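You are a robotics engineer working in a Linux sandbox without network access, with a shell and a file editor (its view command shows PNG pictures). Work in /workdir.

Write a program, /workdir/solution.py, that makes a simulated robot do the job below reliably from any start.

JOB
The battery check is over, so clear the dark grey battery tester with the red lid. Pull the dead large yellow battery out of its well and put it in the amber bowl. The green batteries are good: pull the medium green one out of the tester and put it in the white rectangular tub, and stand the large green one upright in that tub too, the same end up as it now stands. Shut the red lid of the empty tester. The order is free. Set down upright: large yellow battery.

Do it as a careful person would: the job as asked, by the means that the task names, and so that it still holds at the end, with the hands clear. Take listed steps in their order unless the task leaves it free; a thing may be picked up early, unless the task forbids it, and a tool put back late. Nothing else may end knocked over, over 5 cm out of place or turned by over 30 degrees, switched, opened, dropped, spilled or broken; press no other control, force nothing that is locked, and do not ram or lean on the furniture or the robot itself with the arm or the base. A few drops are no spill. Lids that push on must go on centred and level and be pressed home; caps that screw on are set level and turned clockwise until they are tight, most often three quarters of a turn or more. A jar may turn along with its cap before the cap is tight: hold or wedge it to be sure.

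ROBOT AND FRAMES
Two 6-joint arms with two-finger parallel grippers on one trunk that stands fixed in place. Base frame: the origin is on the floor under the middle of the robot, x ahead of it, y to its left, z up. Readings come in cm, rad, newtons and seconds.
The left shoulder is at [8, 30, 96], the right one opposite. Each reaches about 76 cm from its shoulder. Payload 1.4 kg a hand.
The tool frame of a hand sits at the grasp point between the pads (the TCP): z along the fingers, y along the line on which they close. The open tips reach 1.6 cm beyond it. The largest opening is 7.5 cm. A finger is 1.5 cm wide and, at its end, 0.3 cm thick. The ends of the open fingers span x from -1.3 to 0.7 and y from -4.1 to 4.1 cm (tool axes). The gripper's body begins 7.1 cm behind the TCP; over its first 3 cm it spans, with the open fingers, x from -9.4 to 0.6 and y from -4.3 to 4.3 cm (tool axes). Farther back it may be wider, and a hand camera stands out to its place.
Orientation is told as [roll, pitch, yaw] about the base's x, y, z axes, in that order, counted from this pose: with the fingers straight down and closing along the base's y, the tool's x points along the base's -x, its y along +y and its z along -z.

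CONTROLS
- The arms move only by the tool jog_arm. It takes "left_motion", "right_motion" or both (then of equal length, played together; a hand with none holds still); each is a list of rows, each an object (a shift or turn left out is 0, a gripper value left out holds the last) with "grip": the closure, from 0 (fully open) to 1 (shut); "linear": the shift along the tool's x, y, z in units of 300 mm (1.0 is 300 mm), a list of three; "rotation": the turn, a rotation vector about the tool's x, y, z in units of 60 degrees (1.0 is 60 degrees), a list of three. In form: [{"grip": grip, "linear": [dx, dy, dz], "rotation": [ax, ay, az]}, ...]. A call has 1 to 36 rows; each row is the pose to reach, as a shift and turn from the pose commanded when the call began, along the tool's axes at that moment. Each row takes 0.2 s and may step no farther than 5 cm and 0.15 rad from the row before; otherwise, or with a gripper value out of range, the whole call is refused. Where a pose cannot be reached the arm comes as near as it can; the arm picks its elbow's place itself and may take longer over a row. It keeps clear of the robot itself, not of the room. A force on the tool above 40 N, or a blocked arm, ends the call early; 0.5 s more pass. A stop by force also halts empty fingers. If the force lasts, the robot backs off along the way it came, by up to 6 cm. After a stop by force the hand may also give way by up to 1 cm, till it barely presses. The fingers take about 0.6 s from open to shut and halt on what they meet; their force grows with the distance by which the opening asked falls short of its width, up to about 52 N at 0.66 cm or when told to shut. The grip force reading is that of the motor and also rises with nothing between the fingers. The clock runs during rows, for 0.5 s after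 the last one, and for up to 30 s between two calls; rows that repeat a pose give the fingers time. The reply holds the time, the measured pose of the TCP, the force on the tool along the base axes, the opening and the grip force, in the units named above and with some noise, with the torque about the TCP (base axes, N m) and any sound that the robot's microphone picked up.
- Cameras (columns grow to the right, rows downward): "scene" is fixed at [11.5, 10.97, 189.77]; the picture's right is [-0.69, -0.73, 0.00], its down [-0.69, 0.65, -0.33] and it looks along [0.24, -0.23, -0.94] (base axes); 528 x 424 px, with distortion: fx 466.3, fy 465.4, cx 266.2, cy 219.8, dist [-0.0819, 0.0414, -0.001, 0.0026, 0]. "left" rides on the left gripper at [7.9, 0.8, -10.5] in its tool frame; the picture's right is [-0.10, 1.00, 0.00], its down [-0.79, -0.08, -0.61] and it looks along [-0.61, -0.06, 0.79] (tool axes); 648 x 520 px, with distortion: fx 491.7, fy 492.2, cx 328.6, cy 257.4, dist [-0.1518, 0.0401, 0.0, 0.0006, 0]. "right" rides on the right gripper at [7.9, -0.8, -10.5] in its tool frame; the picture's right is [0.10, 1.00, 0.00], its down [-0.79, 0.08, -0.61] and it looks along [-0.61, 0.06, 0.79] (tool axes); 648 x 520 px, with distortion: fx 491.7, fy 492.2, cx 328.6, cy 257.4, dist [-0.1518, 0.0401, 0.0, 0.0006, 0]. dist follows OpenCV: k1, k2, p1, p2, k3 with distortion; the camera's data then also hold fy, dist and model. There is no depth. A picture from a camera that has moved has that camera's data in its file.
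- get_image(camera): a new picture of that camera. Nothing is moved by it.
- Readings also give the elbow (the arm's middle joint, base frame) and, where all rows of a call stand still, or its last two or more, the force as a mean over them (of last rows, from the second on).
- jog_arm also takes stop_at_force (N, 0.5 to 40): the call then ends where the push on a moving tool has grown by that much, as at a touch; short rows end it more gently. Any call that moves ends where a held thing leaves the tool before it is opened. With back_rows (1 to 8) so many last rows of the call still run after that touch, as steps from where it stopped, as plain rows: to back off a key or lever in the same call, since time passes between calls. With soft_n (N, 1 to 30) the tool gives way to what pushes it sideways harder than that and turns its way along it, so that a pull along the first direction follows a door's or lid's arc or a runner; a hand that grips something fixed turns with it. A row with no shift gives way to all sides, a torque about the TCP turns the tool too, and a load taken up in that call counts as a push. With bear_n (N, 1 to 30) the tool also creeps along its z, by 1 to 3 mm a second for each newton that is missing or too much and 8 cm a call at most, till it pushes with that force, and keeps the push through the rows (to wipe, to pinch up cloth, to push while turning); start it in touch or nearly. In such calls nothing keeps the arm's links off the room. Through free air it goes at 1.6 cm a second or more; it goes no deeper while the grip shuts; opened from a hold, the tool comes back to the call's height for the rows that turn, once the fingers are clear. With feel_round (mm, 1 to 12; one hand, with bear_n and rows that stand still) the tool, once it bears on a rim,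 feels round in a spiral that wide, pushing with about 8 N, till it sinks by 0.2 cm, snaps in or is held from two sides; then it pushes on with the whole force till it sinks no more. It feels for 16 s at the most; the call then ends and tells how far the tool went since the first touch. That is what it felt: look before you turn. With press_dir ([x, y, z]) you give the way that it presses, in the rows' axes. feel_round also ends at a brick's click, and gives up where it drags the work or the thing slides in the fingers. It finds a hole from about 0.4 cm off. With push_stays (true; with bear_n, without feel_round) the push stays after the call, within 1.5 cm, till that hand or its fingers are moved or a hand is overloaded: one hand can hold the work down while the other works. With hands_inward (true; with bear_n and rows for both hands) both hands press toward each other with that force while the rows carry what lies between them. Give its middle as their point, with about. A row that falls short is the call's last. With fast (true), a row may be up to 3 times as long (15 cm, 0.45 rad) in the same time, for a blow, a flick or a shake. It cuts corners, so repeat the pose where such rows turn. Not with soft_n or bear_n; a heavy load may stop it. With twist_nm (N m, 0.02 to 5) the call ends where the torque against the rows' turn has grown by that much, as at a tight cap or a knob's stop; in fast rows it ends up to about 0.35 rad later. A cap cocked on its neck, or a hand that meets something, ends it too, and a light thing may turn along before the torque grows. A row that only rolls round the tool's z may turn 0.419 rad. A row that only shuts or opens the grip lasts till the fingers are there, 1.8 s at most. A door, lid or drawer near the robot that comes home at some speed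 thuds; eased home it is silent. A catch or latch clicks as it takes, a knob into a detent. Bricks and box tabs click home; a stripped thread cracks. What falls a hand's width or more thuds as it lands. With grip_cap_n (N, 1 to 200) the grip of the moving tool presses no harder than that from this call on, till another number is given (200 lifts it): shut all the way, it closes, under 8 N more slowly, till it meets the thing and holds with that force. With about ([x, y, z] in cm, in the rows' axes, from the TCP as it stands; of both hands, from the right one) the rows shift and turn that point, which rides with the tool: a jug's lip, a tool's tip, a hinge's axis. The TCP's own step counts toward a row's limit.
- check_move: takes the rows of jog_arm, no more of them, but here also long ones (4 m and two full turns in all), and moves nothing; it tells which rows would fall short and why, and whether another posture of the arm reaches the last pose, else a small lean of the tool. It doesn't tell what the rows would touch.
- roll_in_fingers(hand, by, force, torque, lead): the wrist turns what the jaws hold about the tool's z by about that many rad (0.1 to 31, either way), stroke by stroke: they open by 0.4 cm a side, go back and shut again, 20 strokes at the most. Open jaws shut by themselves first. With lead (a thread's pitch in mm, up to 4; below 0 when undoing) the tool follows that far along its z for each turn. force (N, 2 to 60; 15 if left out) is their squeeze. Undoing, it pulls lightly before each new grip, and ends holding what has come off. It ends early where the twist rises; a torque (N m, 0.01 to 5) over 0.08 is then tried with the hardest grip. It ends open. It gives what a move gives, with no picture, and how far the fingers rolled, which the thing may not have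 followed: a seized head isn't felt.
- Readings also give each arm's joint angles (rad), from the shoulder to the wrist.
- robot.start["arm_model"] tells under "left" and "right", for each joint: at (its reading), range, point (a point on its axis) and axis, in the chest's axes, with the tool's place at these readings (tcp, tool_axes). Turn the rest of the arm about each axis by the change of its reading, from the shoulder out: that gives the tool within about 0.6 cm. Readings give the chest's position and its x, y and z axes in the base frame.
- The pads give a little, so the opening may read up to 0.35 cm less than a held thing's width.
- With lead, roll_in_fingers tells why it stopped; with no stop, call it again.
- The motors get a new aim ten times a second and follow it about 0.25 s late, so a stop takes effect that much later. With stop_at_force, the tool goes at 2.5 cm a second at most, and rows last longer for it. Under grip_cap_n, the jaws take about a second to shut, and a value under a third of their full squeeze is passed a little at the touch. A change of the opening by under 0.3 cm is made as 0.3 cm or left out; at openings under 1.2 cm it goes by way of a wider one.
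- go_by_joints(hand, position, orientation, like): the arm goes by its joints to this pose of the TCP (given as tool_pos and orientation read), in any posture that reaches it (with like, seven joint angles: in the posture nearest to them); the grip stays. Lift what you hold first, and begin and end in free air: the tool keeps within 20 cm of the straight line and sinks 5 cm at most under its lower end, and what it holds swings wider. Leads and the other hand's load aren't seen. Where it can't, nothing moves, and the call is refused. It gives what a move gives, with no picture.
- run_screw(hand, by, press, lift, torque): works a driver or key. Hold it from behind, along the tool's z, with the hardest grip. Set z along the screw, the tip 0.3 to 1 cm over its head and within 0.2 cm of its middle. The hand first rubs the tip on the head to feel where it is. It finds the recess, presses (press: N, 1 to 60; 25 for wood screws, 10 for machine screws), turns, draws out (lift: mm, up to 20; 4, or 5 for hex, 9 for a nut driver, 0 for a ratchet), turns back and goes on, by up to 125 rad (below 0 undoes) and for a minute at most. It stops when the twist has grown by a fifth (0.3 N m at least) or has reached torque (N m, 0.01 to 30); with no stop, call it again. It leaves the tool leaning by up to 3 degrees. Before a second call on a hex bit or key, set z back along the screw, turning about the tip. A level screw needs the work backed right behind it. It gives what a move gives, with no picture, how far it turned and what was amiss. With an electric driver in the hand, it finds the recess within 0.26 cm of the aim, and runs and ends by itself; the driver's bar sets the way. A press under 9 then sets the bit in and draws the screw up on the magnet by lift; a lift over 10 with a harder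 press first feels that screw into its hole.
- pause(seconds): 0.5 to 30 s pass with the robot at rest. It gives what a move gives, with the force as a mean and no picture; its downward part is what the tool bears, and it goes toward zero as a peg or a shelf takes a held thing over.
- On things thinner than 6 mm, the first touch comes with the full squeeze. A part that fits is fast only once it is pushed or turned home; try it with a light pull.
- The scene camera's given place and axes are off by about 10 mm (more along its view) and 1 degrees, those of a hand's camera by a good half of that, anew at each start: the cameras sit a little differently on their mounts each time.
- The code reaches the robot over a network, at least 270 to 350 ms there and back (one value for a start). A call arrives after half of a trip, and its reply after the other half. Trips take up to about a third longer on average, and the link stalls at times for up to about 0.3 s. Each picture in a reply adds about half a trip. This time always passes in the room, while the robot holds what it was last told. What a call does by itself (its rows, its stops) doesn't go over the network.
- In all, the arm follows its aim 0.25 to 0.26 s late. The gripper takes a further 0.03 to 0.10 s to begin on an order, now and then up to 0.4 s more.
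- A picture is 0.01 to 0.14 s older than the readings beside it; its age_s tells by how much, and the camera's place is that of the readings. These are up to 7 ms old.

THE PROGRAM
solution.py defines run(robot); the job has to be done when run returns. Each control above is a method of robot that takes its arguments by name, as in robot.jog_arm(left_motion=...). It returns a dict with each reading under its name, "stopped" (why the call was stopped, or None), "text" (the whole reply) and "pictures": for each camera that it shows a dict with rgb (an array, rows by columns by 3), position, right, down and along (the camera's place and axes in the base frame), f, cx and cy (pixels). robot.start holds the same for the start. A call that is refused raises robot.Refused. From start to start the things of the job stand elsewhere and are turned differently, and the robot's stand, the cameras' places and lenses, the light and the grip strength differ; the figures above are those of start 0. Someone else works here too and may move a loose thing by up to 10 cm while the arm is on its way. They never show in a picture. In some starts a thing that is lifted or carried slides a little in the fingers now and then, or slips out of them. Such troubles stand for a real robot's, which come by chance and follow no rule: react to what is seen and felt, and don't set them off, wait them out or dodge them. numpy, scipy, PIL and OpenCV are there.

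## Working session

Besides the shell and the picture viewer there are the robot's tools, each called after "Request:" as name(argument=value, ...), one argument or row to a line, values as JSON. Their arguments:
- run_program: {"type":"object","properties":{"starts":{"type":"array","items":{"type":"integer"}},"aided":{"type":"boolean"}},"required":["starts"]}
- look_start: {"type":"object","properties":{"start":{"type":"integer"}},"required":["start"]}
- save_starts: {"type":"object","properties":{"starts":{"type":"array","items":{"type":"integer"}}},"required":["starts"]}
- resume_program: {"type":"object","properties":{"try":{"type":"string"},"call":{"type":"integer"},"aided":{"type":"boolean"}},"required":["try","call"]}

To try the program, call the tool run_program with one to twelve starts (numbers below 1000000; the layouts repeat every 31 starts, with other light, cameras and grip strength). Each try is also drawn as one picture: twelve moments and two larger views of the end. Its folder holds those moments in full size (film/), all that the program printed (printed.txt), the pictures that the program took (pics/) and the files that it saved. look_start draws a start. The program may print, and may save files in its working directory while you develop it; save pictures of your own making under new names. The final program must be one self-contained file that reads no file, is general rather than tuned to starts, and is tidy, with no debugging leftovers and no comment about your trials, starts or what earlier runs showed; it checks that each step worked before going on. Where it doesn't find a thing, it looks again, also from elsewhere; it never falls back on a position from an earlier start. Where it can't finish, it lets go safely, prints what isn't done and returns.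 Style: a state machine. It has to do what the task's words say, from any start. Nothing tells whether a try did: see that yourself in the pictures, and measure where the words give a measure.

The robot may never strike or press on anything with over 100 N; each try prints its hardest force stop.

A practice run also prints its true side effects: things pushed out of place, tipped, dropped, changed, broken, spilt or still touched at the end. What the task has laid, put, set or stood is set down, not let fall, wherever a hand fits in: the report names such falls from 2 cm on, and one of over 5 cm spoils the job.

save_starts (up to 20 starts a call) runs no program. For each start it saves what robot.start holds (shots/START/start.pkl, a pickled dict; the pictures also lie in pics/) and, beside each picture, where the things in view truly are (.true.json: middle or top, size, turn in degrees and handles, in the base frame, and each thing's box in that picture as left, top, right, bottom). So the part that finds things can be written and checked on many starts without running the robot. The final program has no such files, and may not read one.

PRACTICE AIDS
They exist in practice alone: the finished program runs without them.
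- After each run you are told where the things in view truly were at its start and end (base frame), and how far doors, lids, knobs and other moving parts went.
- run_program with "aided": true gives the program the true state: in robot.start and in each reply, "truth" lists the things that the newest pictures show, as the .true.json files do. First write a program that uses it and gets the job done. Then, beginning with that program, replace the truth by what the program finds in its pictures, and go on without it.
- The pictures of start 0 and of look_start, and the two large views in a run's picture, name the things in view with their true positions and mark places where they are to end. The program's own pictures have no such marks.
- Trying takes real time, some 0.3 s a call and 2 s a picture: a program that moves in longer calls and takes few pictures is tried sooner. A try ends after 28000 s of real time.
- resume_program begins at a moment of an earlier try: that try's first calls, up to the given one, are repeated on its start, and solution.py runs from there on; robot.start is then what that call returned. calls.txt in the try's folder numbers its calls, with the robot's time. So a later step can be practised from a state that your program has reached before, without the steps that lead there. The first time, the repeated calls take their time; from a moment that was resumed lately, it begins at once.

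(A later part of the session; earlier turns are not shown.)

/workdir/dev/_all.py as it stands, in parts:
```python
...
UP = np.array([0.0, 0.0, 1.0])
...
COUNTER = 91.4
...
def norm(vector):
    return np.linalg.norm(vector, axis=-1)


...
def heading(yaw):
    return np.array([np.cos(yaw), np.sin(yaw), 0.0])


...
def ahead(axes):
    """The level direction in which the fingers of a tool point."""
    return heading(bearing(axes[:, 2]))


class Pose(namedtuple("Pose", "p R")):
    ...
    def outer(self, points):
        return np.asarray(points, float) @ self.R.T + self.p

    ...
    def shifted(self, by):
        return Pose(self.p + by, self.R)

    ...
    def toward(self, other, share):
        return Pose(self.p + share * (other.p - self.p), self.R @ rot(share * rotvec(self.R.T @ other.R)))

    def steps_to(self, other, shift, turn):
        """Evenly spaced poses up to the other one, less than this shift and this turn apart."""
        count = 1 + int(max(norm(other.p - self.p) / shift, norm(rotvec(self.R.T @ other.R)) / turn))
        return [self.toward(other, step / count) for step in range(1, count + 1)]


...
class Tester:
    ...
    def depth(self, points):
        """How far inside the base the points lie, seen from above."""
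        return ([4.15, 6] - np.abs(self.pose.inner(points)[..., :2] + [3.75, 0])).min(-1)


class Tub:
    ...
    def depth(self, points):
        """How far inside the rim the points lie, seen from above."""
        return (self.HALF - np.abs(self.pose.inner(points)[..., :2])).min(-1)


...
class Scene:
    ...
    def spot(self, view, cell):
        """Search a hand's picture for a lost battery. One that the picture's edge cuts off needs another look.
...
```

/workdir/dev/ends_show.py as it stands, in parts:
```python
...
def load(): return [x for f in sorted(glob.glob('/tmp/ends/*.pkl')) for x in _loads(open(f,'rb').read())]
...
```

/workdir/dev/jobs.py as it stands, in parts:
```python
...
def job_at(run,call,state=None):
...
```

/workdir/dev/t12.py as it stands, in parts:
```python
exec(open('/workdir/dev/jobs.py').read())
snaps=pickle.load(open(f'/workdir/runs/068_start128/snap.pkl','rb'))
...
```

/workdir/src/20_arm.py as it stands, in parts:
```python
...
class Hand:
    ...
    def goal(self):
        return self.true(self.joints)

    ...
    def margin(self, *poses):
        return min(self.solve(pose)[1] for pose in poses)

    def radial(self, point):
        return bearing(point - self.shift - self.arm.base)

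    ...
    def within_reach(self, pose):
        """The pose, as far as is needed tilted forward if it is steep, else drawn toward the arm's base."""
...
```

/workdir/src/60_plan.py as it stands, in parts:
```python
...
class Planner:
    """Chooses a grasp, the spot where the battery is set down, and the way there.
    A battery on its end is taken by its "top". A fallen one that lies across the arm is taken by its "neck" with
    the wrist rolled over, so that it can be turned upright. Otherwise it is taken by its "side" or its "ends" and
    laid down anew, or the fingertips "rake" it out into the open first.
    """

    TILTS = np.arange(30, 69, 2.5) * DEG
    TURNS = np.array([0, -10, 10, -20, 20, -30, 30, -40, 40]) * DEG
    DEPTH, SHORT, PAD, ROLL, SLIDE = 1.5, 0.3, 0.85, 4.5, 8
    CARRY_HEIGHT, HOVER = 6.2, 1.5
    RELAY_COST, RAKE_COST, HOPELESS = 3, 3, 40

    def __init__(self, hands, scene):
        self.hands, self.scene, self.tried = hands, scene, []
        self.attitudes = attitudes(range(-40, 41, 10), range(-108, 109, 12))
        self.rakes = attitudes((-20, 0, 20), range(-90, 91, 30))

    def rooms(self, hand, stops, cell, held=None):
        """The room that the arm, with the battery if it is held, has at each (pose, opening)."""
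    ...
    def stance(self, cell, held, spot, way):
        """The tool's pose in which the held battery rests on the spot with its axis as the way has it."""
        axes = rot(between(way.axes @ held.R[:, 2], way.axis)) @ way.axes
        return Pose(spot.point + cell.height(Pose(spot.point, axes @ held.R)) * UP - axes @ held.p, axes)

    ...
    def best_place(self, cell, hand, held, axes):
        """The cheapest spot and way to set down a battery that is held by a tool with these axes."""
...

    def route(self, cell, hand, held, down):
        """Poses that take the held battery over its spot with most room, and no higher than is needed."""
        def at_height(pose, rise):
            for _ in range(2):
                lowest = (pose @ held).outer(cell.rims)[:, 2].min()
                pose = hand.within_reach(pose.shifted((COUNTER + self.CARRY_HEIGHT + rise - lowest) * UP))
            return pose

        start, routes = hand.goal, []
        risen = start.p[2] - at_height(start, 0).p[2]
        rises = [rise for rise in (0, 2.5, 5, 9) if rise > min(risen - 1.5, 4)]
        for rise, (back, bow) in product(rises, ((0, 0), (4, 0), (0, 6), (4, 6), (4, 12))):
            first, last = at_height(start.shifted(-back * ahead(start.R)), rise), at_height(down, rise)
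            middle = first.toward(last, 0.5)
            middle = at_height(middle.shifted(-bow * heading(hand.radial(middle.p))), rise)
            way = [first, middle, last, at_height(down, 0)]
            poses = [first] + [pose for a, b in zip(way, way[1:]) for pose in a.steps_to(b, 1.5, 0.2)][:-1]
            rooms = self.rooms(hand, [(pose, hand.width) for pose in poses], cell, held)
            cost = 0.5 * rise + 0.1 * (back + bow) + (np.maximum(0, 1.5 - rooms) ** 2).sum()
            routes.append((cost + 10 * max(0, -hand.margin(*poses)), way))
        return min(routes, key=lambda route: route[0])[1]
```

```bash
cd /workdir && cat src/50_scene.py; cat dev/drop.py; cat mk.sh; cat dev/sum.sh; cat dev/lg.sh
```

```text
# ---------------------------------------------------------------- the scene camera

class SceneView(View):
    """A picture from the fixed camera, in which the arms hide a part."""

    def __init__(self, picture, hands):
        super().__init__(picture)
        mask = np.zeros(self.hidden.shape, np.uint8)
        for hand in hands:
            for centre, radius in hand.body():
                pixels = (radius + (0.7 if hand.calibrated else 2)) * self.focal[0] / self.camera.inner(centre)[2]
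                cv2.circle(mask, tuple(int(value) for value in self.project(centre)), int(pixels), 1, -1)
        self.hidden = mask > 0


class Chart:
    """The counter as seen from straight above, true to scale at one height."""

    STEP, BORDER = 0.25, 14

    def __init__(self, view, height, middle=(55, 0), half=(25, 55)):
        self.places = self.grid(*np.add(half, self.BORDER)) + [middle[0], middle[1], COUNTER + height]
        self.pixels = view.project(self.places).astype(np.float32)
        self.seen = np.float32(view.shows(self.pixels))

    def grid(self, *half):
        x, y = (np.arange(-round(far / self.STEP), round(far / self.STEP) + 1) * self.STEP for far in half)
        return np.stack(np.meshgrid(x, y, [0.0], indexing="ij"), -1)[:, :, 0]

    def draw(self, image):
        return cv2.remap(np.float32(image), self.pixels, None, cv2.INTER_LINEAR)

    def mean(self, layer, kernel):
        """The layer's mean under a kernel that is set on every place. It shrinks where little is seen."""
        kernel = np.float32(kernel / np.abs(kernel).sum())
        total, weight = (cv2.filter2D(np.float32(image), -1, mask, borderType=cv2.BORDER_CONSTANT)
                         for image, mask in ((layer * self.seen, kernel), (self.seen, np.abs(kernel))))
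        return total / (0.85 * weight + 0.15)

    def peak(self, score):
        inside = (slice(int(self.BORDER / self.STEP), -int(self.BORDER / self.STEP)),) * 2
        best = np.unravel_index(score[inside].argmax(), score[inside].shape)
        return score[inside][best], np.r_[self.places[inside][best][:2], COUNTER]


def find_bowl(view, *region):
    """The bowl is an orange disc. Gives how well it shows, and its pose."""
    chart = Chart(view, Bowl.HEIGHT - 0.3, *region)
    radius = norm(chart.grid(12, 12)) - Bowl.RADIUS
    orange = chart.draw(view.maps["orange"])
    rim = chart.mean(orange, (-2 < radius) & (radius < -0.2)) - chart.mean(orange, (0 < radius) & (radius < 1.8))
    score, place = chart.peak(0.7 * rim + 0.3 * chart.mean(orange, radius < 0))
    return score, level(place)


def find_tub(view, *region):
    """The tub is a rectangle of straight edges round a pale, smooth floor. Gives how well it shows, and its pose."""
    chart = Chart(view, Tub.HEIGHT - 0.3, *region)
    light = chart.draw(view.maps["pale"])
    slope = np.gradient(light, axis=0) + 1j * np.gradient(light, axis=1)
    lines = slope ** 2 / (np.abs(slope) ** 2 + 0.02 ** 2)
    grid, options = chart.grid(13, 13), []
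    plain = (np.abs(slope) < 0.02) & (light > np.percentile(light, 90) - 0.55)
    batteries = cv2.dilate(chart.draw(view.maps["green"]), np.ones((11, 11), np.uint8)) > 0.5
    floor = chart.mean(plain | batteries, norm(grid) < Tub.HALF[1] - 2)
    for yaw in np.arange(0, 180, 4) * DEG:
        inside = Tub.HALF - np.abs(level(0 * UP, yaw).inner(grid)[..., :2])
        band = np.exp(-0.5 * ((inside.min(-1) - 0.2) / 0.35) ** 2) * np.sign(inside[..., 1] - inside[..., 0])
        score, place = chart.peak(chart.mean((lines * np.exp(-2j * yaw)).real, band) * ramp(floor, 0, 0.6))
        options.append((score, level(place, yaw)))
    return max(options, key=lambda option: option[0])


def find_tester(view, model, lid, known):
    """The tester is fitted with the middle of its lid on each red patch. Gives how well it shows, and its pose."""
    starts = []
    for pixel, _ in blobs(view, "red", 5, known)[:8]:
        place = view.on_plane(pixel, COUNTER + lid[2])
        for yaw in np.arange(-180, 180, 15) * DEG if place is not None else ():
            guess = level(place - rot(yaw * UP) @ lid, yaw)
            shift, contrast = slide(view, model, guess, 10, 1)
            shifted = view.on_plane(pixel + shift, place[2])
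            starts.append((contrast, guess if shifted is None else guess.shifted(shifted - place)))
    spread = spread_of([2, 2, 0], [0, 0, 0.2])
    options = [fit([(view, model)], guess, guess.outer(Tester.MIDDLE), spread, (6, 4, 3, 3))[::-1]
               for _, guess in sorted(starts, key=lambda pair: pair[0])[-4:]]
    return max(options, key=lambda option: option[0], default=(0, None))


def spot_tester(view, model, lid, known):
    """The same for a hand's picture, whose camera may be tilted otherwise than it is read."""
    starts = []
    for (pixel, _), yaw, error in product(blobs(view, "red", 15, known)[:4], range(-60, 61, 15), (-3, 0, 3)):
        place = view.on_plane(pixel, COUNTER + lid[2] + error)
        if place is not None:
            guess = level(place - rot(yaw * DEG * UP) @ lid, yaw * DEG)
            starts.append((slide(view, model, guess, 48, 4)[1], guess))
    sights = [sight_tester(view, model, guess, 48) for _, guess in sorted(starts, key=lambda pair: pair[0])[-6:]]
    pose, found = max(sights, key=lambda pair: pair[1], default=(ORIGIN, 0))
    pose = pose.turned(between(pose.R[:, 2], UP), view.camera.p)
    return found, level(np.r_[pose.p[:2], COUNTER], bearing(pose.R[:, 0]))


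def above_or_beside(height, top, beside):
    """Distance from an upright solid, given the height of a point and how far it is beside the solid."""
    above = height - top
    return np.where((above > 0) & (beside > 0), np.hypot(above, beside), np.maximum(above, beside))


class Scene:
    """What is known of the things on the counter, and how pictures update it."""

    def __init__(self, robot, hands):
        self.robot, self.hands, self.cells = robot, hands, job_cells()
        self.tester, self.tub, self.bowl = Tester(), Tub(), Bowl()
        self.counter = None

    # ---- what is known

    def home(self, cell):
        return getattr(self, cell.home)

    def others(self, cell):
        return [other for other in self.cells if other is not cell and other.pose is not None]

    def is_done(self, cell):
        """A battery that has slipped into its home is not done: it has yet to be set down."""
        return (cell.set_down and cell.pose is not None and self.home(cell).depth(cell.pose.p) > 0
                and (stands(cell.pose) or not cell.upright))

    def floor_at(self, points):
        in_bowl = self.bowl.depth(points)
        return (COUNTER + Tub.FLOOR * (self.tub.depth(points) > 0) + 2.5 * (self.tester.depth(points) > 0.5)
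                + (Bowl.FLOOR + 3 * ramp(-in_bowl, -5, 0) ** 2) * (in_bowl > Bowl.WALL))

    def room(self, points, cell):
        """How far the points are from walls, tester and other batteries, less the doubt about their places."""
        high, rooms = points[..., 2] - COUNTER, []
        for home in (self.tub, self.bowl):
            beside = np.abs(home.depth(points) - home.WALL / 2) - home.WALL / 2
            rooms.append(above_or_beside(high, home.HEIGHT, beside) - 0.7)
        for other in self.others(cell):
            if not (other.in_well and cell.in_well):
                local = other.pose.inner(points)
                beside = norm(local[..., :2]) - other.radius
                rooms.append(above_or_beside(np.abs(local[..., 2]), other.length / 2, beside) - 0.4)
        x, y, _ = np.moveaxis(self.tester.pose.inner(points), -1, 0)
        for back, front, wide, top in self.tester.blocks()[:1 if cell.in_well else 3]:
            rooms.append(above_or_beside(high, top, np.max([x - back, front - x, np.abs(y) - wide], 0)) - 0.3)
        return np.min(rooms, 0)

    def is_counter(self, spot):
        """Whether the counter, which is much paler than the floor, reaches well round this spot."""
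        view = self.counter
        ring = view.project([spot + far * heading(angle) for far in (3, 5.5) for angle in np.arange(12) * 30 * DEG])
        pale = np.percentile(view.maps["pale"], 90) - 0.6
        return np.mean(view.shows(ring) & (sample(view.maps["pale"], ring) > pale)) > 0.9

    # ---- the tester, the tub and the bowl

    def look(self):
        return SceneView(self.robot.get_image(camera="scene")["pictures"]["scene"], self.hands)

    def find(self, view, thing, *region):
        if thing is self.tester:
            finder = spot_tester if isinstance(view, HandView) else find_tester
            reddish = [self.bowl] if self.bowl.pose else []
            return max((finder(view, thing.model(self.cells, lid), thing.on_lid(lid, 2.5), reddish)
                        for lid in {thing.lid, Tester.LID_OPEN}), key=lambda option: option[0])
        return (find_tub if thing is self.tub else find_bowl)(view, *region)

    def relocate(self, thing, pose):
        """Give a thing a new pose. The batteries in it go along."""
        for cell in self.cells:
            if thing is self.tester and cell.in_well:
                cell.pose = level(pose.outer(cell.well))
            elif thing is self.home(cell) and self.is_done(cell) and norm(pose.p - thing.pose.p) > 1:
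                cell.pose = cell.pose.shifted(pose.p - thing.pose.p)
        thing.pose = pose

    def survey(self, view, things, strictness=1.0):
        """Find these things anew. Gives those that did not show."""
        missing = []
        for thing in things:
            score, pose = self.find(view, thing)
            if score > strictness * thing.LEAST_SCORE:
                self.relocate(thing, pose)
            else:
                missing.append(thing)
        return missing

    def follow(self, home):
        """Look whether the tub or bowl, which the arm may partly hide, has been moved. If so, take its new place."""
        view = self.look()
        (here, _), (best, pose) = (self.find(view, home, home.pose.p, (far, far)) for far in (1.5, 12))
        moved = best > max(here + 0.15, home.LEAST_SCORE)
        if moved:
            self.relocate(home, pose)
        return moved

    def see_tester(self, view, model=None):
        """Update the tester from a hand's picture. Gives its pose as this picture shows it."""
        model, known = model or self.tester.model(self.cells), self.tester.pose
        pose, found = fit([(view, model)], known, known.outer(Tester.MIDDLE), spread_of([1] * 3, [0.02, 0.02, 0.04]))
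        if found < 0.6:
            pose, found = max((pose, found), sight_tester(view, model, known, 240), key=lambda pair: pair[1])
        if found < 0.5:
            raise Setback("the tester is not where it was")
        upright = level(0 * UP, bearing(pose.R[:, 0]))
        self.tester.pose = upright.shifted(pose.outer(Tester.MIDDLE) - upright.outer(Tester.MIDDLE))
        for cell in self.cells:
            if cell.in_well:
                cell.pose = level(pose.outer(cell.well))
        return pose

    def see_lid(self, view):
        self.tester.lid = lid_angle(view, self.tester, self.see_tester(view, Model(Tester.BODY)))

    # ---- the batteries

    def see_well(self, view, cell):
        """Update the tester, and look whether this battery is in its well."""
        pose = self.see_tester(view)
        cell.in_well = label_share(view, Model(cell.parts(cell.well, "plain") + Tester.BODY), pose, 1) > 0.15
        cell.pose = level(pose.outer(cell.well)) if cell.in_well else None
        return cell.in_well

    def check_well(self, view, cell):
        """Look whether a lost battery has gone back into its well."""
        seat = level(self.see_tester(view).outer(cell.well))
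        self.screen(view, cell)
        pose, found = sight_resting(view, cell, seat, 1)
        if found > 0.5 and norm(pose.p - seat.p) < 0.7 and end_evidence(view, cell, seat) >= 0:
            cell.in_well, cell.pose, cell.sure_of_ends = True, seat, np.inf

    def screen(self, view, cell):
        """Tell the view what may hide a part of this battery."""
        view.screens = [(home.WALLS, home.pose) for home in (self.tub, self.bowl)]
        view.screens += [(self.tester.model([]), self.tester.pose)]
        view.screens += [(other.model, other.pose) for other in self.others(cell)]

    def over_floor(self, cell, pose):
        """How far a battery in this pose is above the nearest height at which it could rest there."""
        floors = self.floor_at(pose.outer(np.vstack([cell.core, cell.rims])))
        return min(pose.p[2] - cell.height(pose) - floors, key=abs)

    def grounded(self, view, cell, pose):
        """From afar, the floor under a lying battery tells more about its distance than its size does."""
        ray = pose.p - view.camera.p
        share = 0.7 if lies(pose) and norm(ray) > 25 else 0
        return pose.shifted(-share * self.over_floor(cell, pose) * ray / min(ray[2], -1))

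    def overlaps(self, cell, pose):
        """Whether a battery in this pose would run through another one."""
        return any(norm(pose.outer(cell.core)[:, None] - other.pose.outer(other.core)).min()
                   < 0.65 * (cell.radius + other.radius) for other in self.others(cell))

    def in_sight(self, view, cell):
        """How much of a battery the view should show."""
        self.screen(view, cell)
        return view.sees(cell.pose.outer(cell.rims)).mean()

    def see_cell(self, view, cell, may_hide=False):
        """Update a battery from a hand's picture. Gives whether it is about where it was, or may be hidden there."""
        place = cell.pose.p
        if cell.in_well:
            there = self.see_well(view, cell)
        else:
            hidden = self.in_sight(view, cell) < 0.4
            pose, found = sight_resting(view, cell, cell.pose, 1.5)
            if may_hide and hidden and found < 0.7:
                return True
            lies_still = lies(pose) and norm(pose.p - place) < 0.7
            there = found > (0.25 if lies_still else 0.4) and abs(self.over_floor(cell, pose)) < 2.5
            cell.pose = self.grounded(view, cell, pose)
            cell.weigh_ends(end_evidence(view, cell, pose))
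        if not there:
            cell.lose(place)
        return there

    def spot(self, view, cell):
        """Search a hand's picture for a lost battery. One that the picture's edge cuts off needs another look.

        A battery that has not been taken yet still has its proper end up.
        """
        self.screen(view, cell)
        for pixel, area in blobs(view, cell.colour, 12, self.others(cell))[:5]:
            middle = view.on_plane(pixel, COUNTER + 2.5)
            if middle is None or norm(middle - view.camera.p) > 60 or view.on_plane(pixel, COUNTER + 7) is None:
                continue
            if 0.15 < area / (2 * cell.radius * cell.label * (view.focal[0] / norm(middle - view.camera.p)) ** 2) < 2.5:
                sights = spot_cell(view, cell, pixel, self.floor_at(middle))
                pose, found = next((sight for sight in sights if not self.overlaps(cell, sight[0])), (None, 0))
                if found > 0.55 and abs(self.over_floor(cell, pose)) < 1.7:
                    cell.last_place = pose.p
                    if view.shows(view.project(pose.outer(cell.rims))).mean() > 0.85:
                        cell.pose = self.grounded(view, cell, pose)
                        cell.weigh_ends(end_evidence(view, cell, pose) + 3 * pose.R[2, 2] * (not cell.times_taken))
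                    return

    def take_stock(self, view):
        """Check the loose batteries that a hand's picture should show, and search it for the lost ones."""
        for cell in self.cells:
            if cell.pose is not None and not cell.in_well:
                if self.in_sight(view, cell) > 0.6 and norm(cell.pose.p - view.camera.p) < 42:
                    self.see_cell(view, cell)
        for cell in self.cells:
            if cell.pose is None:
                self.spot(view, cell)

    def patches(self, cell):
        """Places where the scene camera shows the colour of a lost battery, the likeliest first."""
        view = self.look()
        near = self.tester.pose.p if cell.last_place is None else cell.last_place
        places = [view.on_plane(pixel, COUNTER + cell.radius)
                  for pixel, area in blobs(view, cell.colour, 4, self.others(cell)) if area < 900]
        return sorted((place for place in places if norm(place - near) < 35), key=lambda place: norm(place - near))




# ---- practice fixture: stage a fallen battery by opening the fingers on the way
import pickle as _pk
_route=Planner.route; _DROP={}; _RNG=[None]
def _route2(self,cell,hand,held,down):
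    way=_route(self,cell,hand,held,down)
    if _RNG[0] is None: _RNG[0]=np.random.default_rng(int(hand.robot.start['pictures']['scene']['rgb'].sum())+SEED)
    g=_RNG[0]
    if _DROP.get(cell.name,0)>=1 or g.random()>(1 if cell.name.startswith('medium') else 0.6): 
        _DROP[cell.name]=1; return way
    _DROP[cell.name]=1
    poses=[hand.goal]
    for p in way: poses+=poses[-1].steps_to(p,1.5,0.08)
    k=int(len(poses)*g.uniform(0.15,1)); lean=g.uniform(5,30)*DEG*heading(g.uniform(0,6.28))
    last=poses[k].turned(lean,poses[k].p)
    if hand.margin(last)<1: last=poses[k]
    hand.move(*poses[1:k],last)
    note('!! staged drop',cell.name,(hand.pose@held).p)
    hand.grip(6.5); hand.grip(0)
    raise Setback('staged drop')
Planner.route=_route2
SEED=2
#!/bin/sh
# usage: mk.sh [final | extra files...]
cd /workdir
if [ "$1" = final ]; then cat src/[0-9]*.py > solution.py
else cat src/[0-9]*.py "$@" dev/spy.py > solution.py; fi
python3 -m py_compile solution.py && wc -l solution.py
#!/bin/sh
# short trace of runs: sum.sh 018
for d in /workdir/runs/$1_start*; do echo "--- $(basename $d) $(grep -c '^\[' $d/log.txt) calls $(grep -o ' t=[0-9]*' $d/log.txt | tail -1) lid $(grep lid_angle $d/log.txt | awk '{printf "%s ",$2}') presses $(sed -n '/== press_lid/,/== check_lid/p' $d/log.txt | grep -c '^\[') clicks $(grep -c click $d/log.txt)"; awk '/^\[/{n=$1} /^!!/{print n, substr($0,12,110)} /^== (examine|hang|search)/{print n,$0}' $d/log.txt | head -${2:-14}; done
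#!/bin/sh
# lg.sh RUN FROM TO : states, pictures and setbacks between two calls
awk -v a=$2 -v b=$3 '/^\[/{n=substr($1,2)+0} n>=a&&n<=b' /workdir/runs/$1/log.txt | grep -v "find_\|^== \(recover\|survey\|calibrate\|choose\)\|pic scene *$" | if [ -z "$4" ]; then grep -v "^     fit\|^\[[0-9]*\] [lr] t=.*gf=[0-9.]* *$"; else cat; fi | sed 's/np.float64//; s/ battery//g; s/array//g; s/the commanded pose.*//' | cut -c1-210
```

```bash
cd /workdir && cat dev/jobs.py; cat dev/spy.py | head -120; ls runs | tail -12; cat runs/073_start201/printed.txt | tail -20; ls runs/073_start201
```

```text
exec(open('/workdir/dev/lib.py').read())
import io
def job_at(run,call,state=None):
    S,L=pickle.load(open(f'/workdir/runs/{run}/log.pkl','rb')); robot=Fake(S)
    n,name,b=[x for x in pickle.load(open(f'/workdir/runs/{run}/snap.pkl','rb')) if x[0]<=call and state in(None,x[1])][-1]
    u=pickle.Unpickler(io.BytesIO(b)); u.persistent_load=lambda k: robot if k=='ROBOT' else None if k=='BIG' else globals()[k]
    job=u.load(); tried=job.planner; job.planner=Planner(job.hands,job.scene)
    for h in job.hands:
        if h.reply is None: h.reply=S
    pics=[e[2] for e in L[:n] if e[0]=='get_image' and e[1]['camera']=='scene']
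    job.scene.counter=View(pics[0]['pictures']['scene'])
    return job,n,L


# ======== dev harness
import pickle, os, traceback
np.set_printoptions(precision=2, suppress=True, linewidth=200)
_LOG=[]; _N=[0]
def note(*a): print(*a, file=open('log.txt','a'))
class Spy:
    def __init__(s,r): s.r=r; s.start=r.start; s.Refused=r.Refused; s.truth=r.start.get('truth'); s.clock=0; s.seen=set()
    def __getattr__(s,name):
        def call(**kw):
            rep=getattr(s.r,name)(**kw); _LOG.append((name,{k:v for k,v in kw.items() if 'motion' not in k},rep))
            if rep.get('truth'): s.truth=rep['truth']
            if name=='get_image':
                T=[f"{t['name'].split()[0 if t['name'].endswith('y') else -1]}{t['centre']}"+(f"t{t['tilt']}" if t.get('tilt') else '')+(f"a{t['now']}" if 'now' in t else '') for t in rep.get('truth') or [] if 'batter' in t['name'] or 'bowl' in t['name']]
                T=[t for t in T if t not in s.seen]; s.seen|=set(T)
                note(f"[{len(_LOG)}] pic {kw['camera']}",' '.join(sorted(T)))
            else:
                n='left' if 'left_motion' in kw else 'right'; s.clock=rep['clock']
                extra=[l for l in rep['text'].split('\n') if not l.startswith(('left_','right_','chest','clock')) and 'joints allow' not in l and l.strip()]
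                note(f"[{len(_LOG)}] {n[0]} t={rep['clock']:.0f} n={len(kw.get(n+'_motion',[]))} read={np.array(rep[n+'_tool_pos'])} F={np.array(rep[n+'_ft_force'])} w={rep[n+'_width']} gf={rep[n+'_finger_force']}",rep['stopped'] or '',extra or '')
            return rep
        return call
def _overlay(view,items,txt=''):
    im=(255*(view.picture['rgb']/255.)**0.7).astype(np.uint8)
    for model,pose in items:
        for u in trace(view,model,pose)[1]:
            if np.abs(u).max()<3000: cv2.circle(im,tuple((u*16).astype(int)),16,(0,255,255),-1,cv2.LINE_AA,4)
    if isinstance(view,HandView): im=np.ascontiguousarray(im[::-1,::-1])
    cv2.putText(im,txt,(5,im.shape[0]-10),0,0.8,(255,0,255),2)
    _N[0]+=1; cv2.imwrite(f'o{len(_LOG):03d}_{_N[0]:03d}.jpg',im[...,::-1])
_fit=fit; _Q=[0]
def _show(view,model,P,f):
    _overlay(view,[(model,P)],f'{len(_LOG)} f={f:.2f}'); note(f"     fit {P.p} up={P.R[:,2]} f={f:.2f}",f"tool {view.tool.inner(P.p)}" if hasattr(view,'tool') and norm(view.tool.p-P.p)<4 else '')
def fit(sights,*a,**k):
    P,f=_fit(sights,*a,**k)
    if not _Q[0]: _show(*sights[0],P,f)
    return P,f
_sc=sight_cell
def sight_cell(view,cell,*a,**k):
    _Q[0]=1; P,f=_sc(view,cell,*a,**k); _Q[0]=0; _show(view,cell.model,P,f)
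    if hasattr(view,'tool'): _SIGHTS.append(_dumps(dict(n=len(_LOG),camera=view.camera,tool=view.tool,width=view.width,side=view.hand.side,screens=view.screens,cell=cell.name,args=a,pose=P,found=f)))
    return P,f
def _scored(name):
    f=globals()[name]
    def g(view,*a):
        _Q[0]=1; sc,P=f(view,*a); _Q[0]=0; note(f"     {name} {sc:.2f}",P and P.p[:2],P and round(bearing(P.R[:,0])/DEG)); return sc,P
    globals()[name]=g
for _n in ('find_tub','find_bowl','find_tester'): _scored(_n)
def _noted(cls,name,fmt):
    f=getattr(cls,name) if cls else globals()[name]
    def g(*a,**k):
        r=f(*a,**k); note('    ',name,fmt(r,*a)); return r
    setattr(cls,name,g) if cls else globals().__setitem__(name,g)
_noted(None,'lid_angle',lambda r,*a:round(r/DEG)); _noted(None,'end_evidence',lambda r,*a:round(float(r),2))
_noted(Planner,'route',lambda r,*a:[x.p for x in r]); _noted(Scene,'patches',lambda r,*a:[x[:2] for x in r])
_noted(Planner,'plan',lambda r,s,c,h:(c.name,r and (r.hand.side,r.kind,round(float(r.cost),1))))
import io
_SNAP=[]; _SIGHTS=[]
class _P(pickle.Pickler):
    def persistent_id(s,o):
        if isinstance(o,Spy): return 'ROBOT'
        if isinstance(o,type) and globals().get(o.__name__) is o and o.__name__ not in('Rotation',): return o.__name__
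        if isinstance(o,np.ndarray) and o.size>100000 and o.dtype!=np.uint8 and s.lean: return 'BIG'
        if isinstance(o,dict) and 'arm_model' in o and s.lean: return 'BIG'
def _dumps(o,lean=True):
    b=io.BytesIO(); p=_P(b); p.lean=lean; p.dump(o); return b.getvalue()
_OLD=[False]
class _Old(tuple):
    def __new__(c,*a): return tuple.__new__(c,a)
def _loads(b,robot=None):
    u=pickle.Unpickler(io.BytesIO(b)); u.persistent_load=lambda k: robot if k=='ROBOT' else None if k=='BIG' else _Old if k in('Place','Grasp','Spot','Way') and _OLD[0] else globals()[k]
    return u.load()
def _snap(job):
    c=job.scene.counter; job.scene.counter=None; a=job.planner; job.planner=a.tried
    b=_dumps(job); job.scene.counter=c; job.planner=a; return b
def restore(run_dir,call,robot,state=None):
    """the job as it was at the last state boundary at or before that call"""
    n,name,b=[x for x in pickle.load(open(f'/workdir/runs/{run_dir}/snap.pkl','rb')) if x[0]<=call and state in(None,x[1])][-1]
    _OLD[0]=run_dir<'035'; job=_loads(b,robot); S,L=pickle.load(open(f'/workdir/runs/{run_dir}/log.pkl','rb'))
    job.planner=Planner(job.hands,job.scene); job.__dict__.setdefault('missing',[]); job.scene.bowl.rims=Bowl().rims
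    for c in job.cells: c.__dict__.setdefault('times_taken',1); c.core=np.linspace(-UP,UP,5)*(c.length/2-c.radius)
    if _OLD[0]:
        job.grasp=Grasp(0,job.hand,None,'top',5); job.place=None; job.tries.clear(); job.__dict__.setdefault('inspected',[])
        for c in job.cells: c.__dict__.setdefault('sure_of_ends',np.inf if c.pose is not None else 0); c.__dict__.setdefault('set_down',job.scene.home(c).depth(c.pose.p)>0 if c.pose is not None else False)
    for h in job.hands:
        if 'left_tool_pos' in robot.start: h.reply=robot.start
        elif h.reply is None: h.reply=S
        if n!=call or (robot.start.get('stopped') and h is job.hand): h.resync()
    pics=[e[2] for e in L[:n] if e[0]=='get_image' and e[1]['camera']=='scene']
    if pics: job.scene.counter=View(pics[0]['pictures']['scene'])
    return job,name
def _wrap(name):
    f=getattr(Job,name)
    def g(self):
        _SNAP.append((len(_LOG),name,_snap(self)))
        x=''
        if name=='aim':
            A=self.grasp.axes; x=f"{self.grasp.kind} o{self.grasp.opening:.1f} ru{self.grasp.run_up} push {self.grasp.push} {self.hand.side} t {standing_tilt(self.cell.pose.R[:,2]@A)/DEG:.0f} tilt {np.arccos(-A[2,2])/DEG:.0f} yaw {bearing(A[:,2])/DEG:.0f} slope {np.arcsin(A[2,1])/DEG:.0f} skew {np.arcsin(abs(self.cell.pose.R[:,2]@A[:,1]))/DEG:.0f} at {self.cell.pose.p} up {self.cell.pose.R[:,2]}"
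        if name=='lower': x=f"place {self.place.spot.point} axis {self.place.way.axis} c{self.place.cost:.1f} {self.place.spot.is_home} held {self.held.p} {self.held.R[:,2]}"
        note(f"== {name}",self.cell.name if self.cell else '',x)
        try: return f(self)
        except Setback as e: note('!! SETBACK',name,e); raise
        except Exception as e: note('!! CRASH',name,traceback.format_exc()); raise
    g.__name__=name; setattr(Job,name,g)
import inspect,re
_src=open('/workdir/src/70_job.py').read().split('# ---- states',1)[1]
for _n in re.findall(r'    def (\w+)\(self\):',_src):
    if _n!='let_go': _wrap(_n)
_run=run
def run(robot):
    try: _run(Spy(robot))
    finally: _save(robot)
def _save(robot):
    pickle.dump((robot.start,_LOG),open('log.pkl','wb')); pickle.dump(_SNAP,open('snap.pkl','wb')); pickle.dump(_SIGHTS,open('sights.pkl','wb'))
069_start128
070_start98
071_start95
072_start94
073_start186
073_start189
073_start192
073_start195
073_start198
073_start201
073_start204
073_start207
carry: staged drop
lift: the large green battery has slid in the fingers
carry: the left arm stopped: stopped in row 11 (left hand): the held thing left the tool; the commanded pose is now the measured one
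carry: staged drop
The job is done.
calls.txt
film
film.png
log.pkl
log.txt
o011_001.jpg
o011_002.jpg
o012_003.jpg
o012_004.jpg
o012_005.jpg
o012_006.jpg
o012_007.jpg
o012_008.jpg
o012_009.jpg
o012_010.jpg
o012_011.jpg
o012_012.jpg
o017_013.jpg
o017_014.jpg
o022_015.jpg
o022_016.jpg
o022_017.jpg
o022_018.jpg
o022_019.jpg
o022_020.jpg
o022_021.jpg
o022_022.jpg
o022_023.jpg
o022_024.jpg
o026_025.jpg
o030_026.jpg
o032_027.jpg
o037_028.jpg
o049_029.jpg
o049_030.jpg
o049_031.jpg
o049_032.jpg
o049_033.jpg
o049_034.jpg
o049_035.jpg
o049_036.jpg
o049_037.jpg
o049_038.jpg
o051_039.jpg
o055_040.jpg
o061_041.jpg
o070_042.jpg
o070_043.jpg
o081_044.jpg
o081_045.jpg
o081_046.jpg
o081_047.jpg
o081_048.jpg
o081_049.jpg
o081_050.jpg
o081_051.jpg
o081_052.jpg
o081_053.jpg
o083_054.jpg
o085_055.jpg
o088_056.jpg
o092_057.jpg
o098_058.jpg
o108_059.jpg
o108_060.jpg
o108_061.jpg
o108_062.jpg
o108_063.jpg
o108_064.jpg
o108_065.jpg
o108_066.jpg
o108_067.jpg
o108_068.jpg
o112_069.jpg
o119_070.jpg
o127_071.jpg
o127_072.jpg
o127_073.jpg
o127_074.jpg
o130_075.jpg
o145_076.jpg
o148_077.jpg
o154_078.jpg
o162_079.jpg
o165_080.jpg
o178_081.jpg
o181_082.jpg
o187_083.jpg
o194_084.jpg
o206_085.jpg
o206_086.jpg
o206_087.jpg
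o206_088.jpg
o206_089.jpg
o206_090.jpg
o206_091.jpg
o206_092.jpg
o206_093.jpg
o206_094.jpg
o206_095.jpg
o206_096.jpg
o206_097.jpg
o210_098.jpg
o217_099.jpg
o223_100.jpg
o229_101.jpg
o232_102.jpg
o247_103.jpg
o250_104.jpg
o256_105.jpg
o277_106.jpg
o281_107.jpg
o284_108.jpg
o287_109.jpg
pics
printed.txt
sights.pkl
snap.pkl
solution.py
```

```bash
cd /workdir && rm -rf dev/src_v8 && cp -r src dev/src_v8 && cat > /tmp/e.py <<'EOF'
import sys; sys.path.insert(0,'/workdir/dev'); from ed import sub
s=open('/workdir/src/60_plan.py').read()
i=s.index('    def route(self')
new='''    def route(self, cell, hand, held, down):
        """Poses that take the held battery over its spot with most room, and no higher than is needed."""
        def at_height(pose, rise):
            for _ in range(2):
                lowest = (pose @ held).outer(cell.rims)[:, 2].min()
                pose = hand.within_reach(pose.shifted((rim + self.OVER_RIM + rise - lowest) * UP))
            return pose

        start, rim, routes = hand.goal, COUNTER + self.scene.home(cell).HEIGHT, []
        risen, end = start.p[2] - at_height(start, 0).p[2], at_height(down, 0.6 - self.OVER_RIM)
        for rises, (back, bow) in product(self.RISES, ((0, 0), (4, 0), (0, 6), (4, 6), (4, 12))):
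            first = at_height(start.shifted(-back * ahead(start.R)), max(rises[0], risen))
            last = at_height(down, rises[2])
            middle = first.toward(last, 0.5)
            middle = at_height(middle.shifted(-bow * heading(hand.radial(middle.p))), rises[1])
            poses = [first] + first.steps_to(middle, 1.5, 0.2) + middle.steps_to(last, 1.5, 0.2)
            rooms = self.rooms(hand, [(pose, hand.width) for pose in poses], cell, held)
            cost = rises @ [0.1, 0.15, 0.3] + 0.1 * (back + bow) + (np.maximum(0, 1.5 - rooms) ** 2).sum()
            routes.append((cost + 10 * max(0, -hand.margin(*poses)), [first, middle, last, end]))
        return min(routes, key=lambda route: route[0])[1]

'''
s=s[:i]+new
s=s.replace('''    CARRY_HEIGHT, HOVER = 6.2, 1.5
''','''    OVER_RIM, HOVER = 1.8, 1.5
    RISES = [0 * UP] + [rise * np.array(where) for rise in (2.5, 5, 9)
                        for where in ((1, 0, 0), (0, 1, 0), (1, 1, 0), (1, 1, 1))]
''')
open('/workdir/src/60_plan.py','w').write(s)
EOF
python3 /tmp/e.py && ./mk.sh final && cat > dev/t11.py <<'EOF'
exec(open('/workdir/dev/jobs.py').read())
import sys,time,glob
old={}
src=open('/workdir/dev/src_v8/60_plan.py').read()
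i=src.index('    def route(self')
import textwrap
exec(textwrap.dedent(src[i:]).replace('self.CARRY_HEIGHT','6.2'),globals(),old)
for run in sys.argv[1:]:
    snaps=pickle.load(open(f'/workdir/runs/{run}/snap.pkl','rb'))
    for n,name,_ in snaps:
        if name!='carry': continue
        job,n,L=job_at(run,n,'carry'); c,h,P=job.cell,job.hand,job.planner
        pl=P.best_place(c,h,job.held,h.goal.R); down=P.stance(c,job.held,pl.spot,pl.way)
        out=[]
        for f in (old['route'],Planner.route):
            t=time.time(); way=f(P,c,h,job.held,down); t=time.time()-t
            poses=[way[0]]+[p for a,b in zip(way,way[1:]) for p in a.steps_to(b,1,0.2)]
            rooms=P.rooms(h,[(p,h.width) for p in poses],c,job.held)
            low=[(p@job.held).outer(c.rims)[:,2].min()-COUNTER for p in way]
            home=job.scene.home(c); over=[(p@job.held).outer(c.rims)[:,2].min()-COUNTER for p in poses if home.depth((p@job.held).p)>0]
            out.append(f"{np.round(low,1)} room {rooms[:-2].min():.1f} max over home {max(over,default=0):.1f} {t:.1f}s")
        print(run,n,c.name[:12],pl.spot.is_home,' | '.join(out))
EOF
python3 dev/t11.py 073_start189 073_start201 073_start186 056_start20 056_start21 056_start24
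```

```text
2086 solution.py
073_start189 34 large green  True [6.2 6.2 6.2 6.2] room 1.5 max over home 6.2 0.1s | [5.8 8.3 5.8 4.6] room 2.0 max over home 7.2 0.3s
073_start189 71 large green  True [6.2 6.2 6.2 6.2] room 1.0 max over home 6.2 0.1s | [5.8 8.3 5.8 4.6] room 1.9 max over home 6.8 0.3s
073_start189 105 large yellow True [8.7 8.7 8.7 6.2] room 3.4 max over home 8.7 0.1s | [6.3 8.8 6.3 5.1] room 2.3 max over home 8.8 0.3s
073_start189 137 large yellow False [6.2 6.2 6.2 6.2] room 1.0 max over home 6.2 0.1s | [8.8 6.3 6.3 5.1] room 1.3 max over home 8.8 0.3s
073_start189 172 large yellow True [8.7 8.7 8.7 6.2] room 3.1 max over home 8.7 0.1s | [6.3 8.8 6.3 5.1] room 2.1 max over home 7.8 0.3s
073_start189 214 medium green False [6.2 6.2 6.2 6.2] room 0.9 max over home 0.0 0.1s | [8.3 5.8 5.8 4.6] room 1.9 max over home 0.0 0.3s
073_start189 245 medium green False [6.2 6.2 6.2 6.2] room 4.4 max over home 0.0 0.1s | [5.8 5.8 5.8 4.6] room 4.1 max over home 0.0 0.2s
073_start189 278 medium green True [6.2 6.2 6.2 6.2] room 1.5 max over home 6.2 0.1s | [5.8 5.8 5.8 4.6] room 1.1 max over home 5.8 0.3s
073_start201 37 large green  True [6.2 6.2 6.2 6.2] room 1.5 max over home 6.2 0.1s | [8.3 5.8 5.8 4.6] room 1.3 max over home 6.5 0.3s
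073_start201 98 large green  True [6.2 6.2 6.2 6.2] room 1.5 max over home 6.2 0.1s | [5.8 8.3 5.8 4.6] room 2.0 max over home 7.9 0.2s
073_start201 127 large green  True [6.2 6.2 6.2 6.2] room 2.9 max over home 6.2 0.1s | [5.8 5.8 5.8 4.6] room 2.7 max over home 5.8 0.2s
073_start201 162 large yellow True [8.7 8.7 8.7 6.2] room 1.7 max over home 8.7 0.1s | [8.8 8.8 6.3 5.1] room 1.7 max over home 8.8 0.2s
073_start201 194 medium green False [6.2 6.2 6.2 6.2] room 0.9 max over home 0.0 0.1s | [5.8 5.8 5.8 4.6] room 0.9 max over home 0.0 0.2s
073_start201 229 medium green True [8.7 8.7 8.7 6.2] room 1.9 max over home 8.7 0.1s | [ 5.8 10.8  5.8  4.6] room 1.1 max over home 10.8 0.3s
073_start186 31 large green  True [6.2 6.2 6.2 6.2] room 1.5 max over home 6.2 0.1s | [5.8 8.3 5.8 4.6] room 2.2 max over home 8.3 0.3s
073_start186 64 medium green True [6.2 6.2 6.2 6.2] room 1.0 max over home 6.2 0.1s | [5.8 8.3 5.8 4.6] room 1.7 max over home 7.4 0.3s
073_start186 87 large green  True [6.2 6.2 6.2 6.2] room 2.7 max over home 6.2 0.1s | [5.8 5.8 5.8 4.6] room 2.1 max over home 5.8 0.2s
073_start186 122 medium green True [6.2 6.2 6.2 6.2] room 4.0 max over home 6.2 0.1s | [5.8 5.8 5.8 4.6] room 3.9 max over home 5.8 0.2s
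073_start186 151 large yellow True [6.2 6.2 6.2 6.2] room 1.0 max over home 6.2 0.1s | [6.3 8.8 6.3 5.1] room 2.2 max over home 8.8 0.3sTraceback (most recent call last):
  File "/workdir/dev/t11.py", line 9, in <module>
    snaps=pickle.load(open(f'/workdir/runs/{run}/snap.pkl','rb'))
                      ~~~~^^^^^^^^^^^^^^^^^^^^^^^^^^^^^^^^^^^^^^
FileNotFoundError: [Errno 2] No such file or directory: '/workdir/runs/056_start20/snap.pkl'
```

```bash
cd /workdir && cat > /tmp/e.py <<'EOF'
s=open('/workdir/src/60_plan.py').read()
i=s.index('        start, rim, routes = hand.goal')
new='''        start, rim, routes = hand.goal, COUNTER + self.scene.home(cell).HEIGHT, []
        risen, end = start.p[2] - at_height(start, 0).p[2], at_height(down, 0.6 - self.OVER_RIM)
        for rises, (back, bow), early in product(self.RISES, ((0, 0), (4, 0), (0, 6), (4, 6), (4, 12)), (0, 4)):
            first = at_height(start.shifted(-back * ahead(start.R)), max(rises[0], risen))
            middle = first.toward(end, 0.5)
            middle = at_height(middle.shifted(-bow * heading(hand.radial(middle.p))), rises[1])
            last = at_height(end.toward(middle, early / max(4, norm((middle.p - end.p)[:2]))), rises[2])
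            way = [first, middle, last, end]
            poses = [first] + [pose for a, b in zip(way, way[1:]) for pose in a.steps_to(b, 1.5, 0.2)][:-1]
            rooms = self.rooms(hand, [(pose, hand.width) for pose in poses], cell, held)
            cost = rises @ [0.1, 0.2, 0.3] + 0.1 * (back + bow - early) + 2 * (np.maximum(0, 1.1 - rooms) ** 2).sum()
            routes.append((cost + 10 * max(0, -hand.margin(*poses)), way))
        return min(routes, key=lambda route: route[0])[1]

'''
open('/workdir/src/60_plan.py','w').write(s[:i]+new)
s=open('/workdir/dev/t11.py').read()
s=s.replace('''max over home {max(over,default=0):.1f} {t:.1f}s''','''max over home {max(over,default=0):.1f} n>5.4: {sum(np.array(over)>5+home.FLOOR)}/{len(poses)} {t:.1f}s''')
open('/workdir/dev/t11.py','w').write(s)
EOF
python3 /tmp/e.py && ./mk.sh final && python3 dev/t11.py 073_start189 073_start201 073_start186 073_start192 073_start195 | cut -c5-
```

```text
2087 solution.py
start189 34 large green  True [6.2 6.2 6.2 6.2] room 1.5 max over home 6.2 n>5.4: 8/22 0.1s | [5.8 5.8 5.8 4.6] room 0.9 max over home 5.8 n>5.4: 4/22 0.6s
start189 71 large green  True [6.2 6.2 6.2 6.2] room 1.0 max over home 6.2 n>5.4: 9/18 0.1s | [5.8 5.8 5.8 4.6] room 1.0 max over home 5.8 n>5.4: 4/17 0.6s
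start189 105 large yellow True [8.7 8.7 8.7 6.2] room 3.4 max over home 8.7 n>5.4: 14/24 0.1s | [6.3 6.3 6.3 5.1] room 0.8 max over home 6.3 n>5.4: 8/22 0.6s
start189 137 large yellow False [6.2 6.2 6.2 6.2] room 1.0 max over home 6.2 n>5.4: 11/26 0.1s | [6.3 6.3 6.3 5.1] room 1.1 max over home 6.3 n>5.4: 11/26 0.7s
start189 172 large yellow True [8.7 8.7 8.7 6.2] room 3.1 max over home 8.7 n>5.4: 12/26 0.1s | [6.3 6.3 6.3 5.1] room 0.9 max over home 6.3 n>5.4: 7/24 0.6s
start189 214 medium green False [6.2 6.2 6.2 6.2] room 0.9 max over home 0.0 n>5.4: 0/24 0.1s | [5.8 5.8 5.8 4.6] room 0.9 max over home 0.0 n>5.4: 0/24 0.6s
start189 245 medium green False [6.2 6.2 6.2 6.2] room 4.4 max over home 0.0 n>5.4: 0/18 0.1s | [5.8 5.8 5.8 4.6] room 4.1 max over home 0.0 n>5.4: 0/18 0.5s
start189 278 medium green True [6.2 6.2 6.2 6.2] room 1.5 max over home 6.2 n>5.4: 11/29 0.1s | [5.8 5.8 5.8 4.6] room 1.1 max over home 5.8 n>5.4: 7/29 0.6s
start201 37 large green  True [6.2 6.2 6.2 6.2] room 1.5 max over home 6.2 n>5.4: 16/24 0.1s | [5.8 5.8 5.8 4.6] room 1.1 max over home 5.8 n>5.4: 12/24 0.6s
start201 98 large green  True [6.2 6.2 6.2 6.2] room 1.5 max over home 6.2 n>5.4: 8/16 0.1s | [5.8 5.8 5.8 4.6] room 1.0 max over home 5.8 n>5.4: 4/16 0.5s
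start201 127 large green  True [6.2 6.2 6.2 6.2] room 2.9 max over home 6.2 n>5.4: 4/4 0.1s | [5.8 5.8 5.8 4.6] room 2.7 max over home 5.8 n>5.4: 3/5 0.4s
start201 162 large yellow True [8.7 8.7 8.7 6.2] room 1.7 max over home 8.7 n>5.4: 14/20 0.1s | [8.8 6.3 6.3 5.1] room 1.1 max over home 6.9 n>5.4: 9/19 0.5s
start201 194 medium green False [6.2 6.2 6.2 6.2] room 0.9 max over home 0.0 n>5.4: 0/22 0.1s | [5.8 5.8 5.8 4.6] room 0.9 max over home 0.0 n>5.4: 0/22 0.6s
start201 229 medium green True [8.7 8.7 8.7 6.2] room 1.9 max over home 8.7 n>5.4: 18/28 0.1s | [ 5.8 10.8  5.8  4.6] room 1.1 max over home 10.8 n>5.4: 18/31 0.7s
start186 31 large green  True [6.2 6.2 6.2 6.2] room 1.5 max over home 6.2 n>5.4: 12/20 0.1s | [5.8 5.8 5.8 4.6] room 1.1 max over home 5.8 n>5.4: 8/20 0.6s
start186 64 medium green True [6.2 6.2 6.2 6.2] room 1.0 max over home 6.2 n>5.4: 9/26 0.1s | [5.8 5.8 5.8 4.6] room 0.8 max over home 5.8 n>5.4: 5/26 0.6s
start186 87 large green  True [6.2 6.2 6.2 6.2] room 2.7 max over home 6.2 n>5.4: 4/4 0.1s | [5.8 5.8 5.8 4.6] room 2.4 max over home 5.8 n>5.4: 3/5 0.4s
start186 122 medium green True [6.2 6.2 6.2 6.2] room 4.0 max over home 6.2 n>5.4: 10/10 0.1s | [5.8 5.8 5.8 4.6] room 3.9 max over home 5.8 n>5.4: 7/10 0.5s
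start186 151 large yellow True [6.2 6.2 6.2 6.2] room 1.0 max over home 6.2 n>5.4: 11/20 0.1s | [6.3 6.3 6.3 5.1] room 0.9 max over home 6.3 n>5.4: 7/18 0.5s
start192 45 large green  True [6.2 6.2 6.2 6.2] room 1.5 max over home 6.2 n>5.4: 15/38 0.1s | [5.8 5.8 5.8 4.6] room 1.1 max over home 5.8 n>5.4: 11/38 0.8s
start192 82 large yellow True [6.2 6.2 6.2 6.2] room 0.9 max over home 6.2 n>5.4: 11/22 0.1s | [6.3 6.3 6.3 5.1] room 0.9 max over home 6.3 n>5.4: 8/22 0.6s
start192 117 medium green True [6.2 6.2 6.2 6.2] room 0.9 max over home 6.2 n>5.4: 9/34 0.1s | [5.8 5.8 5.8 4.6] room 0.9 max over home 5.8 n>5.4: 5/34 0.8s
start192 179 medium green True [6.2 6.2 6.2 6.2] room 1.5 max over home 6.2 n>5.4: 10/18 0.1s | [5.8 5.8 5.8 4.6] room 1.1 max over home 5.8 n>5.4: 6/18 0.5s
start195 31 large green  True [6.2 6.2 6.2 6.2] room 1.5 max over home 6.2 n>5.4: 16/32 0.1s | [5.8 5.8 5.8 4.6] room 1.1 max over home 5.8 n>5.4: 12/32 0.7s
start195 62 large yellow True [6.2 6.2 6.2 6.2] room 1.0 max over home 6.2 n>5.4: 12/30 0.1s | [6.3 6.3 6.3 5.1] room 1.0 max over home 6.3 n>5.4: 9/30 0.7s
start195 96 medium green True [6.2 6.2 6.2 6.2] room 1.5 max over home 6.2 n>5.4: 11/22 0.1s | [5.8 5.8 5.8 4.6] room 0.8 max over home 5.8 n>5.4: 6/24 0.6s
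start195 122 medium green True [6.2 6.2 6.2 6.2] room 1.5 max over home 6.2 n>5.4: 10/16 0.1s | [5.8 5.8 5.8 4.6] room 1.1 max over home 5.8 n>5.4: 6/16 0.5s
```

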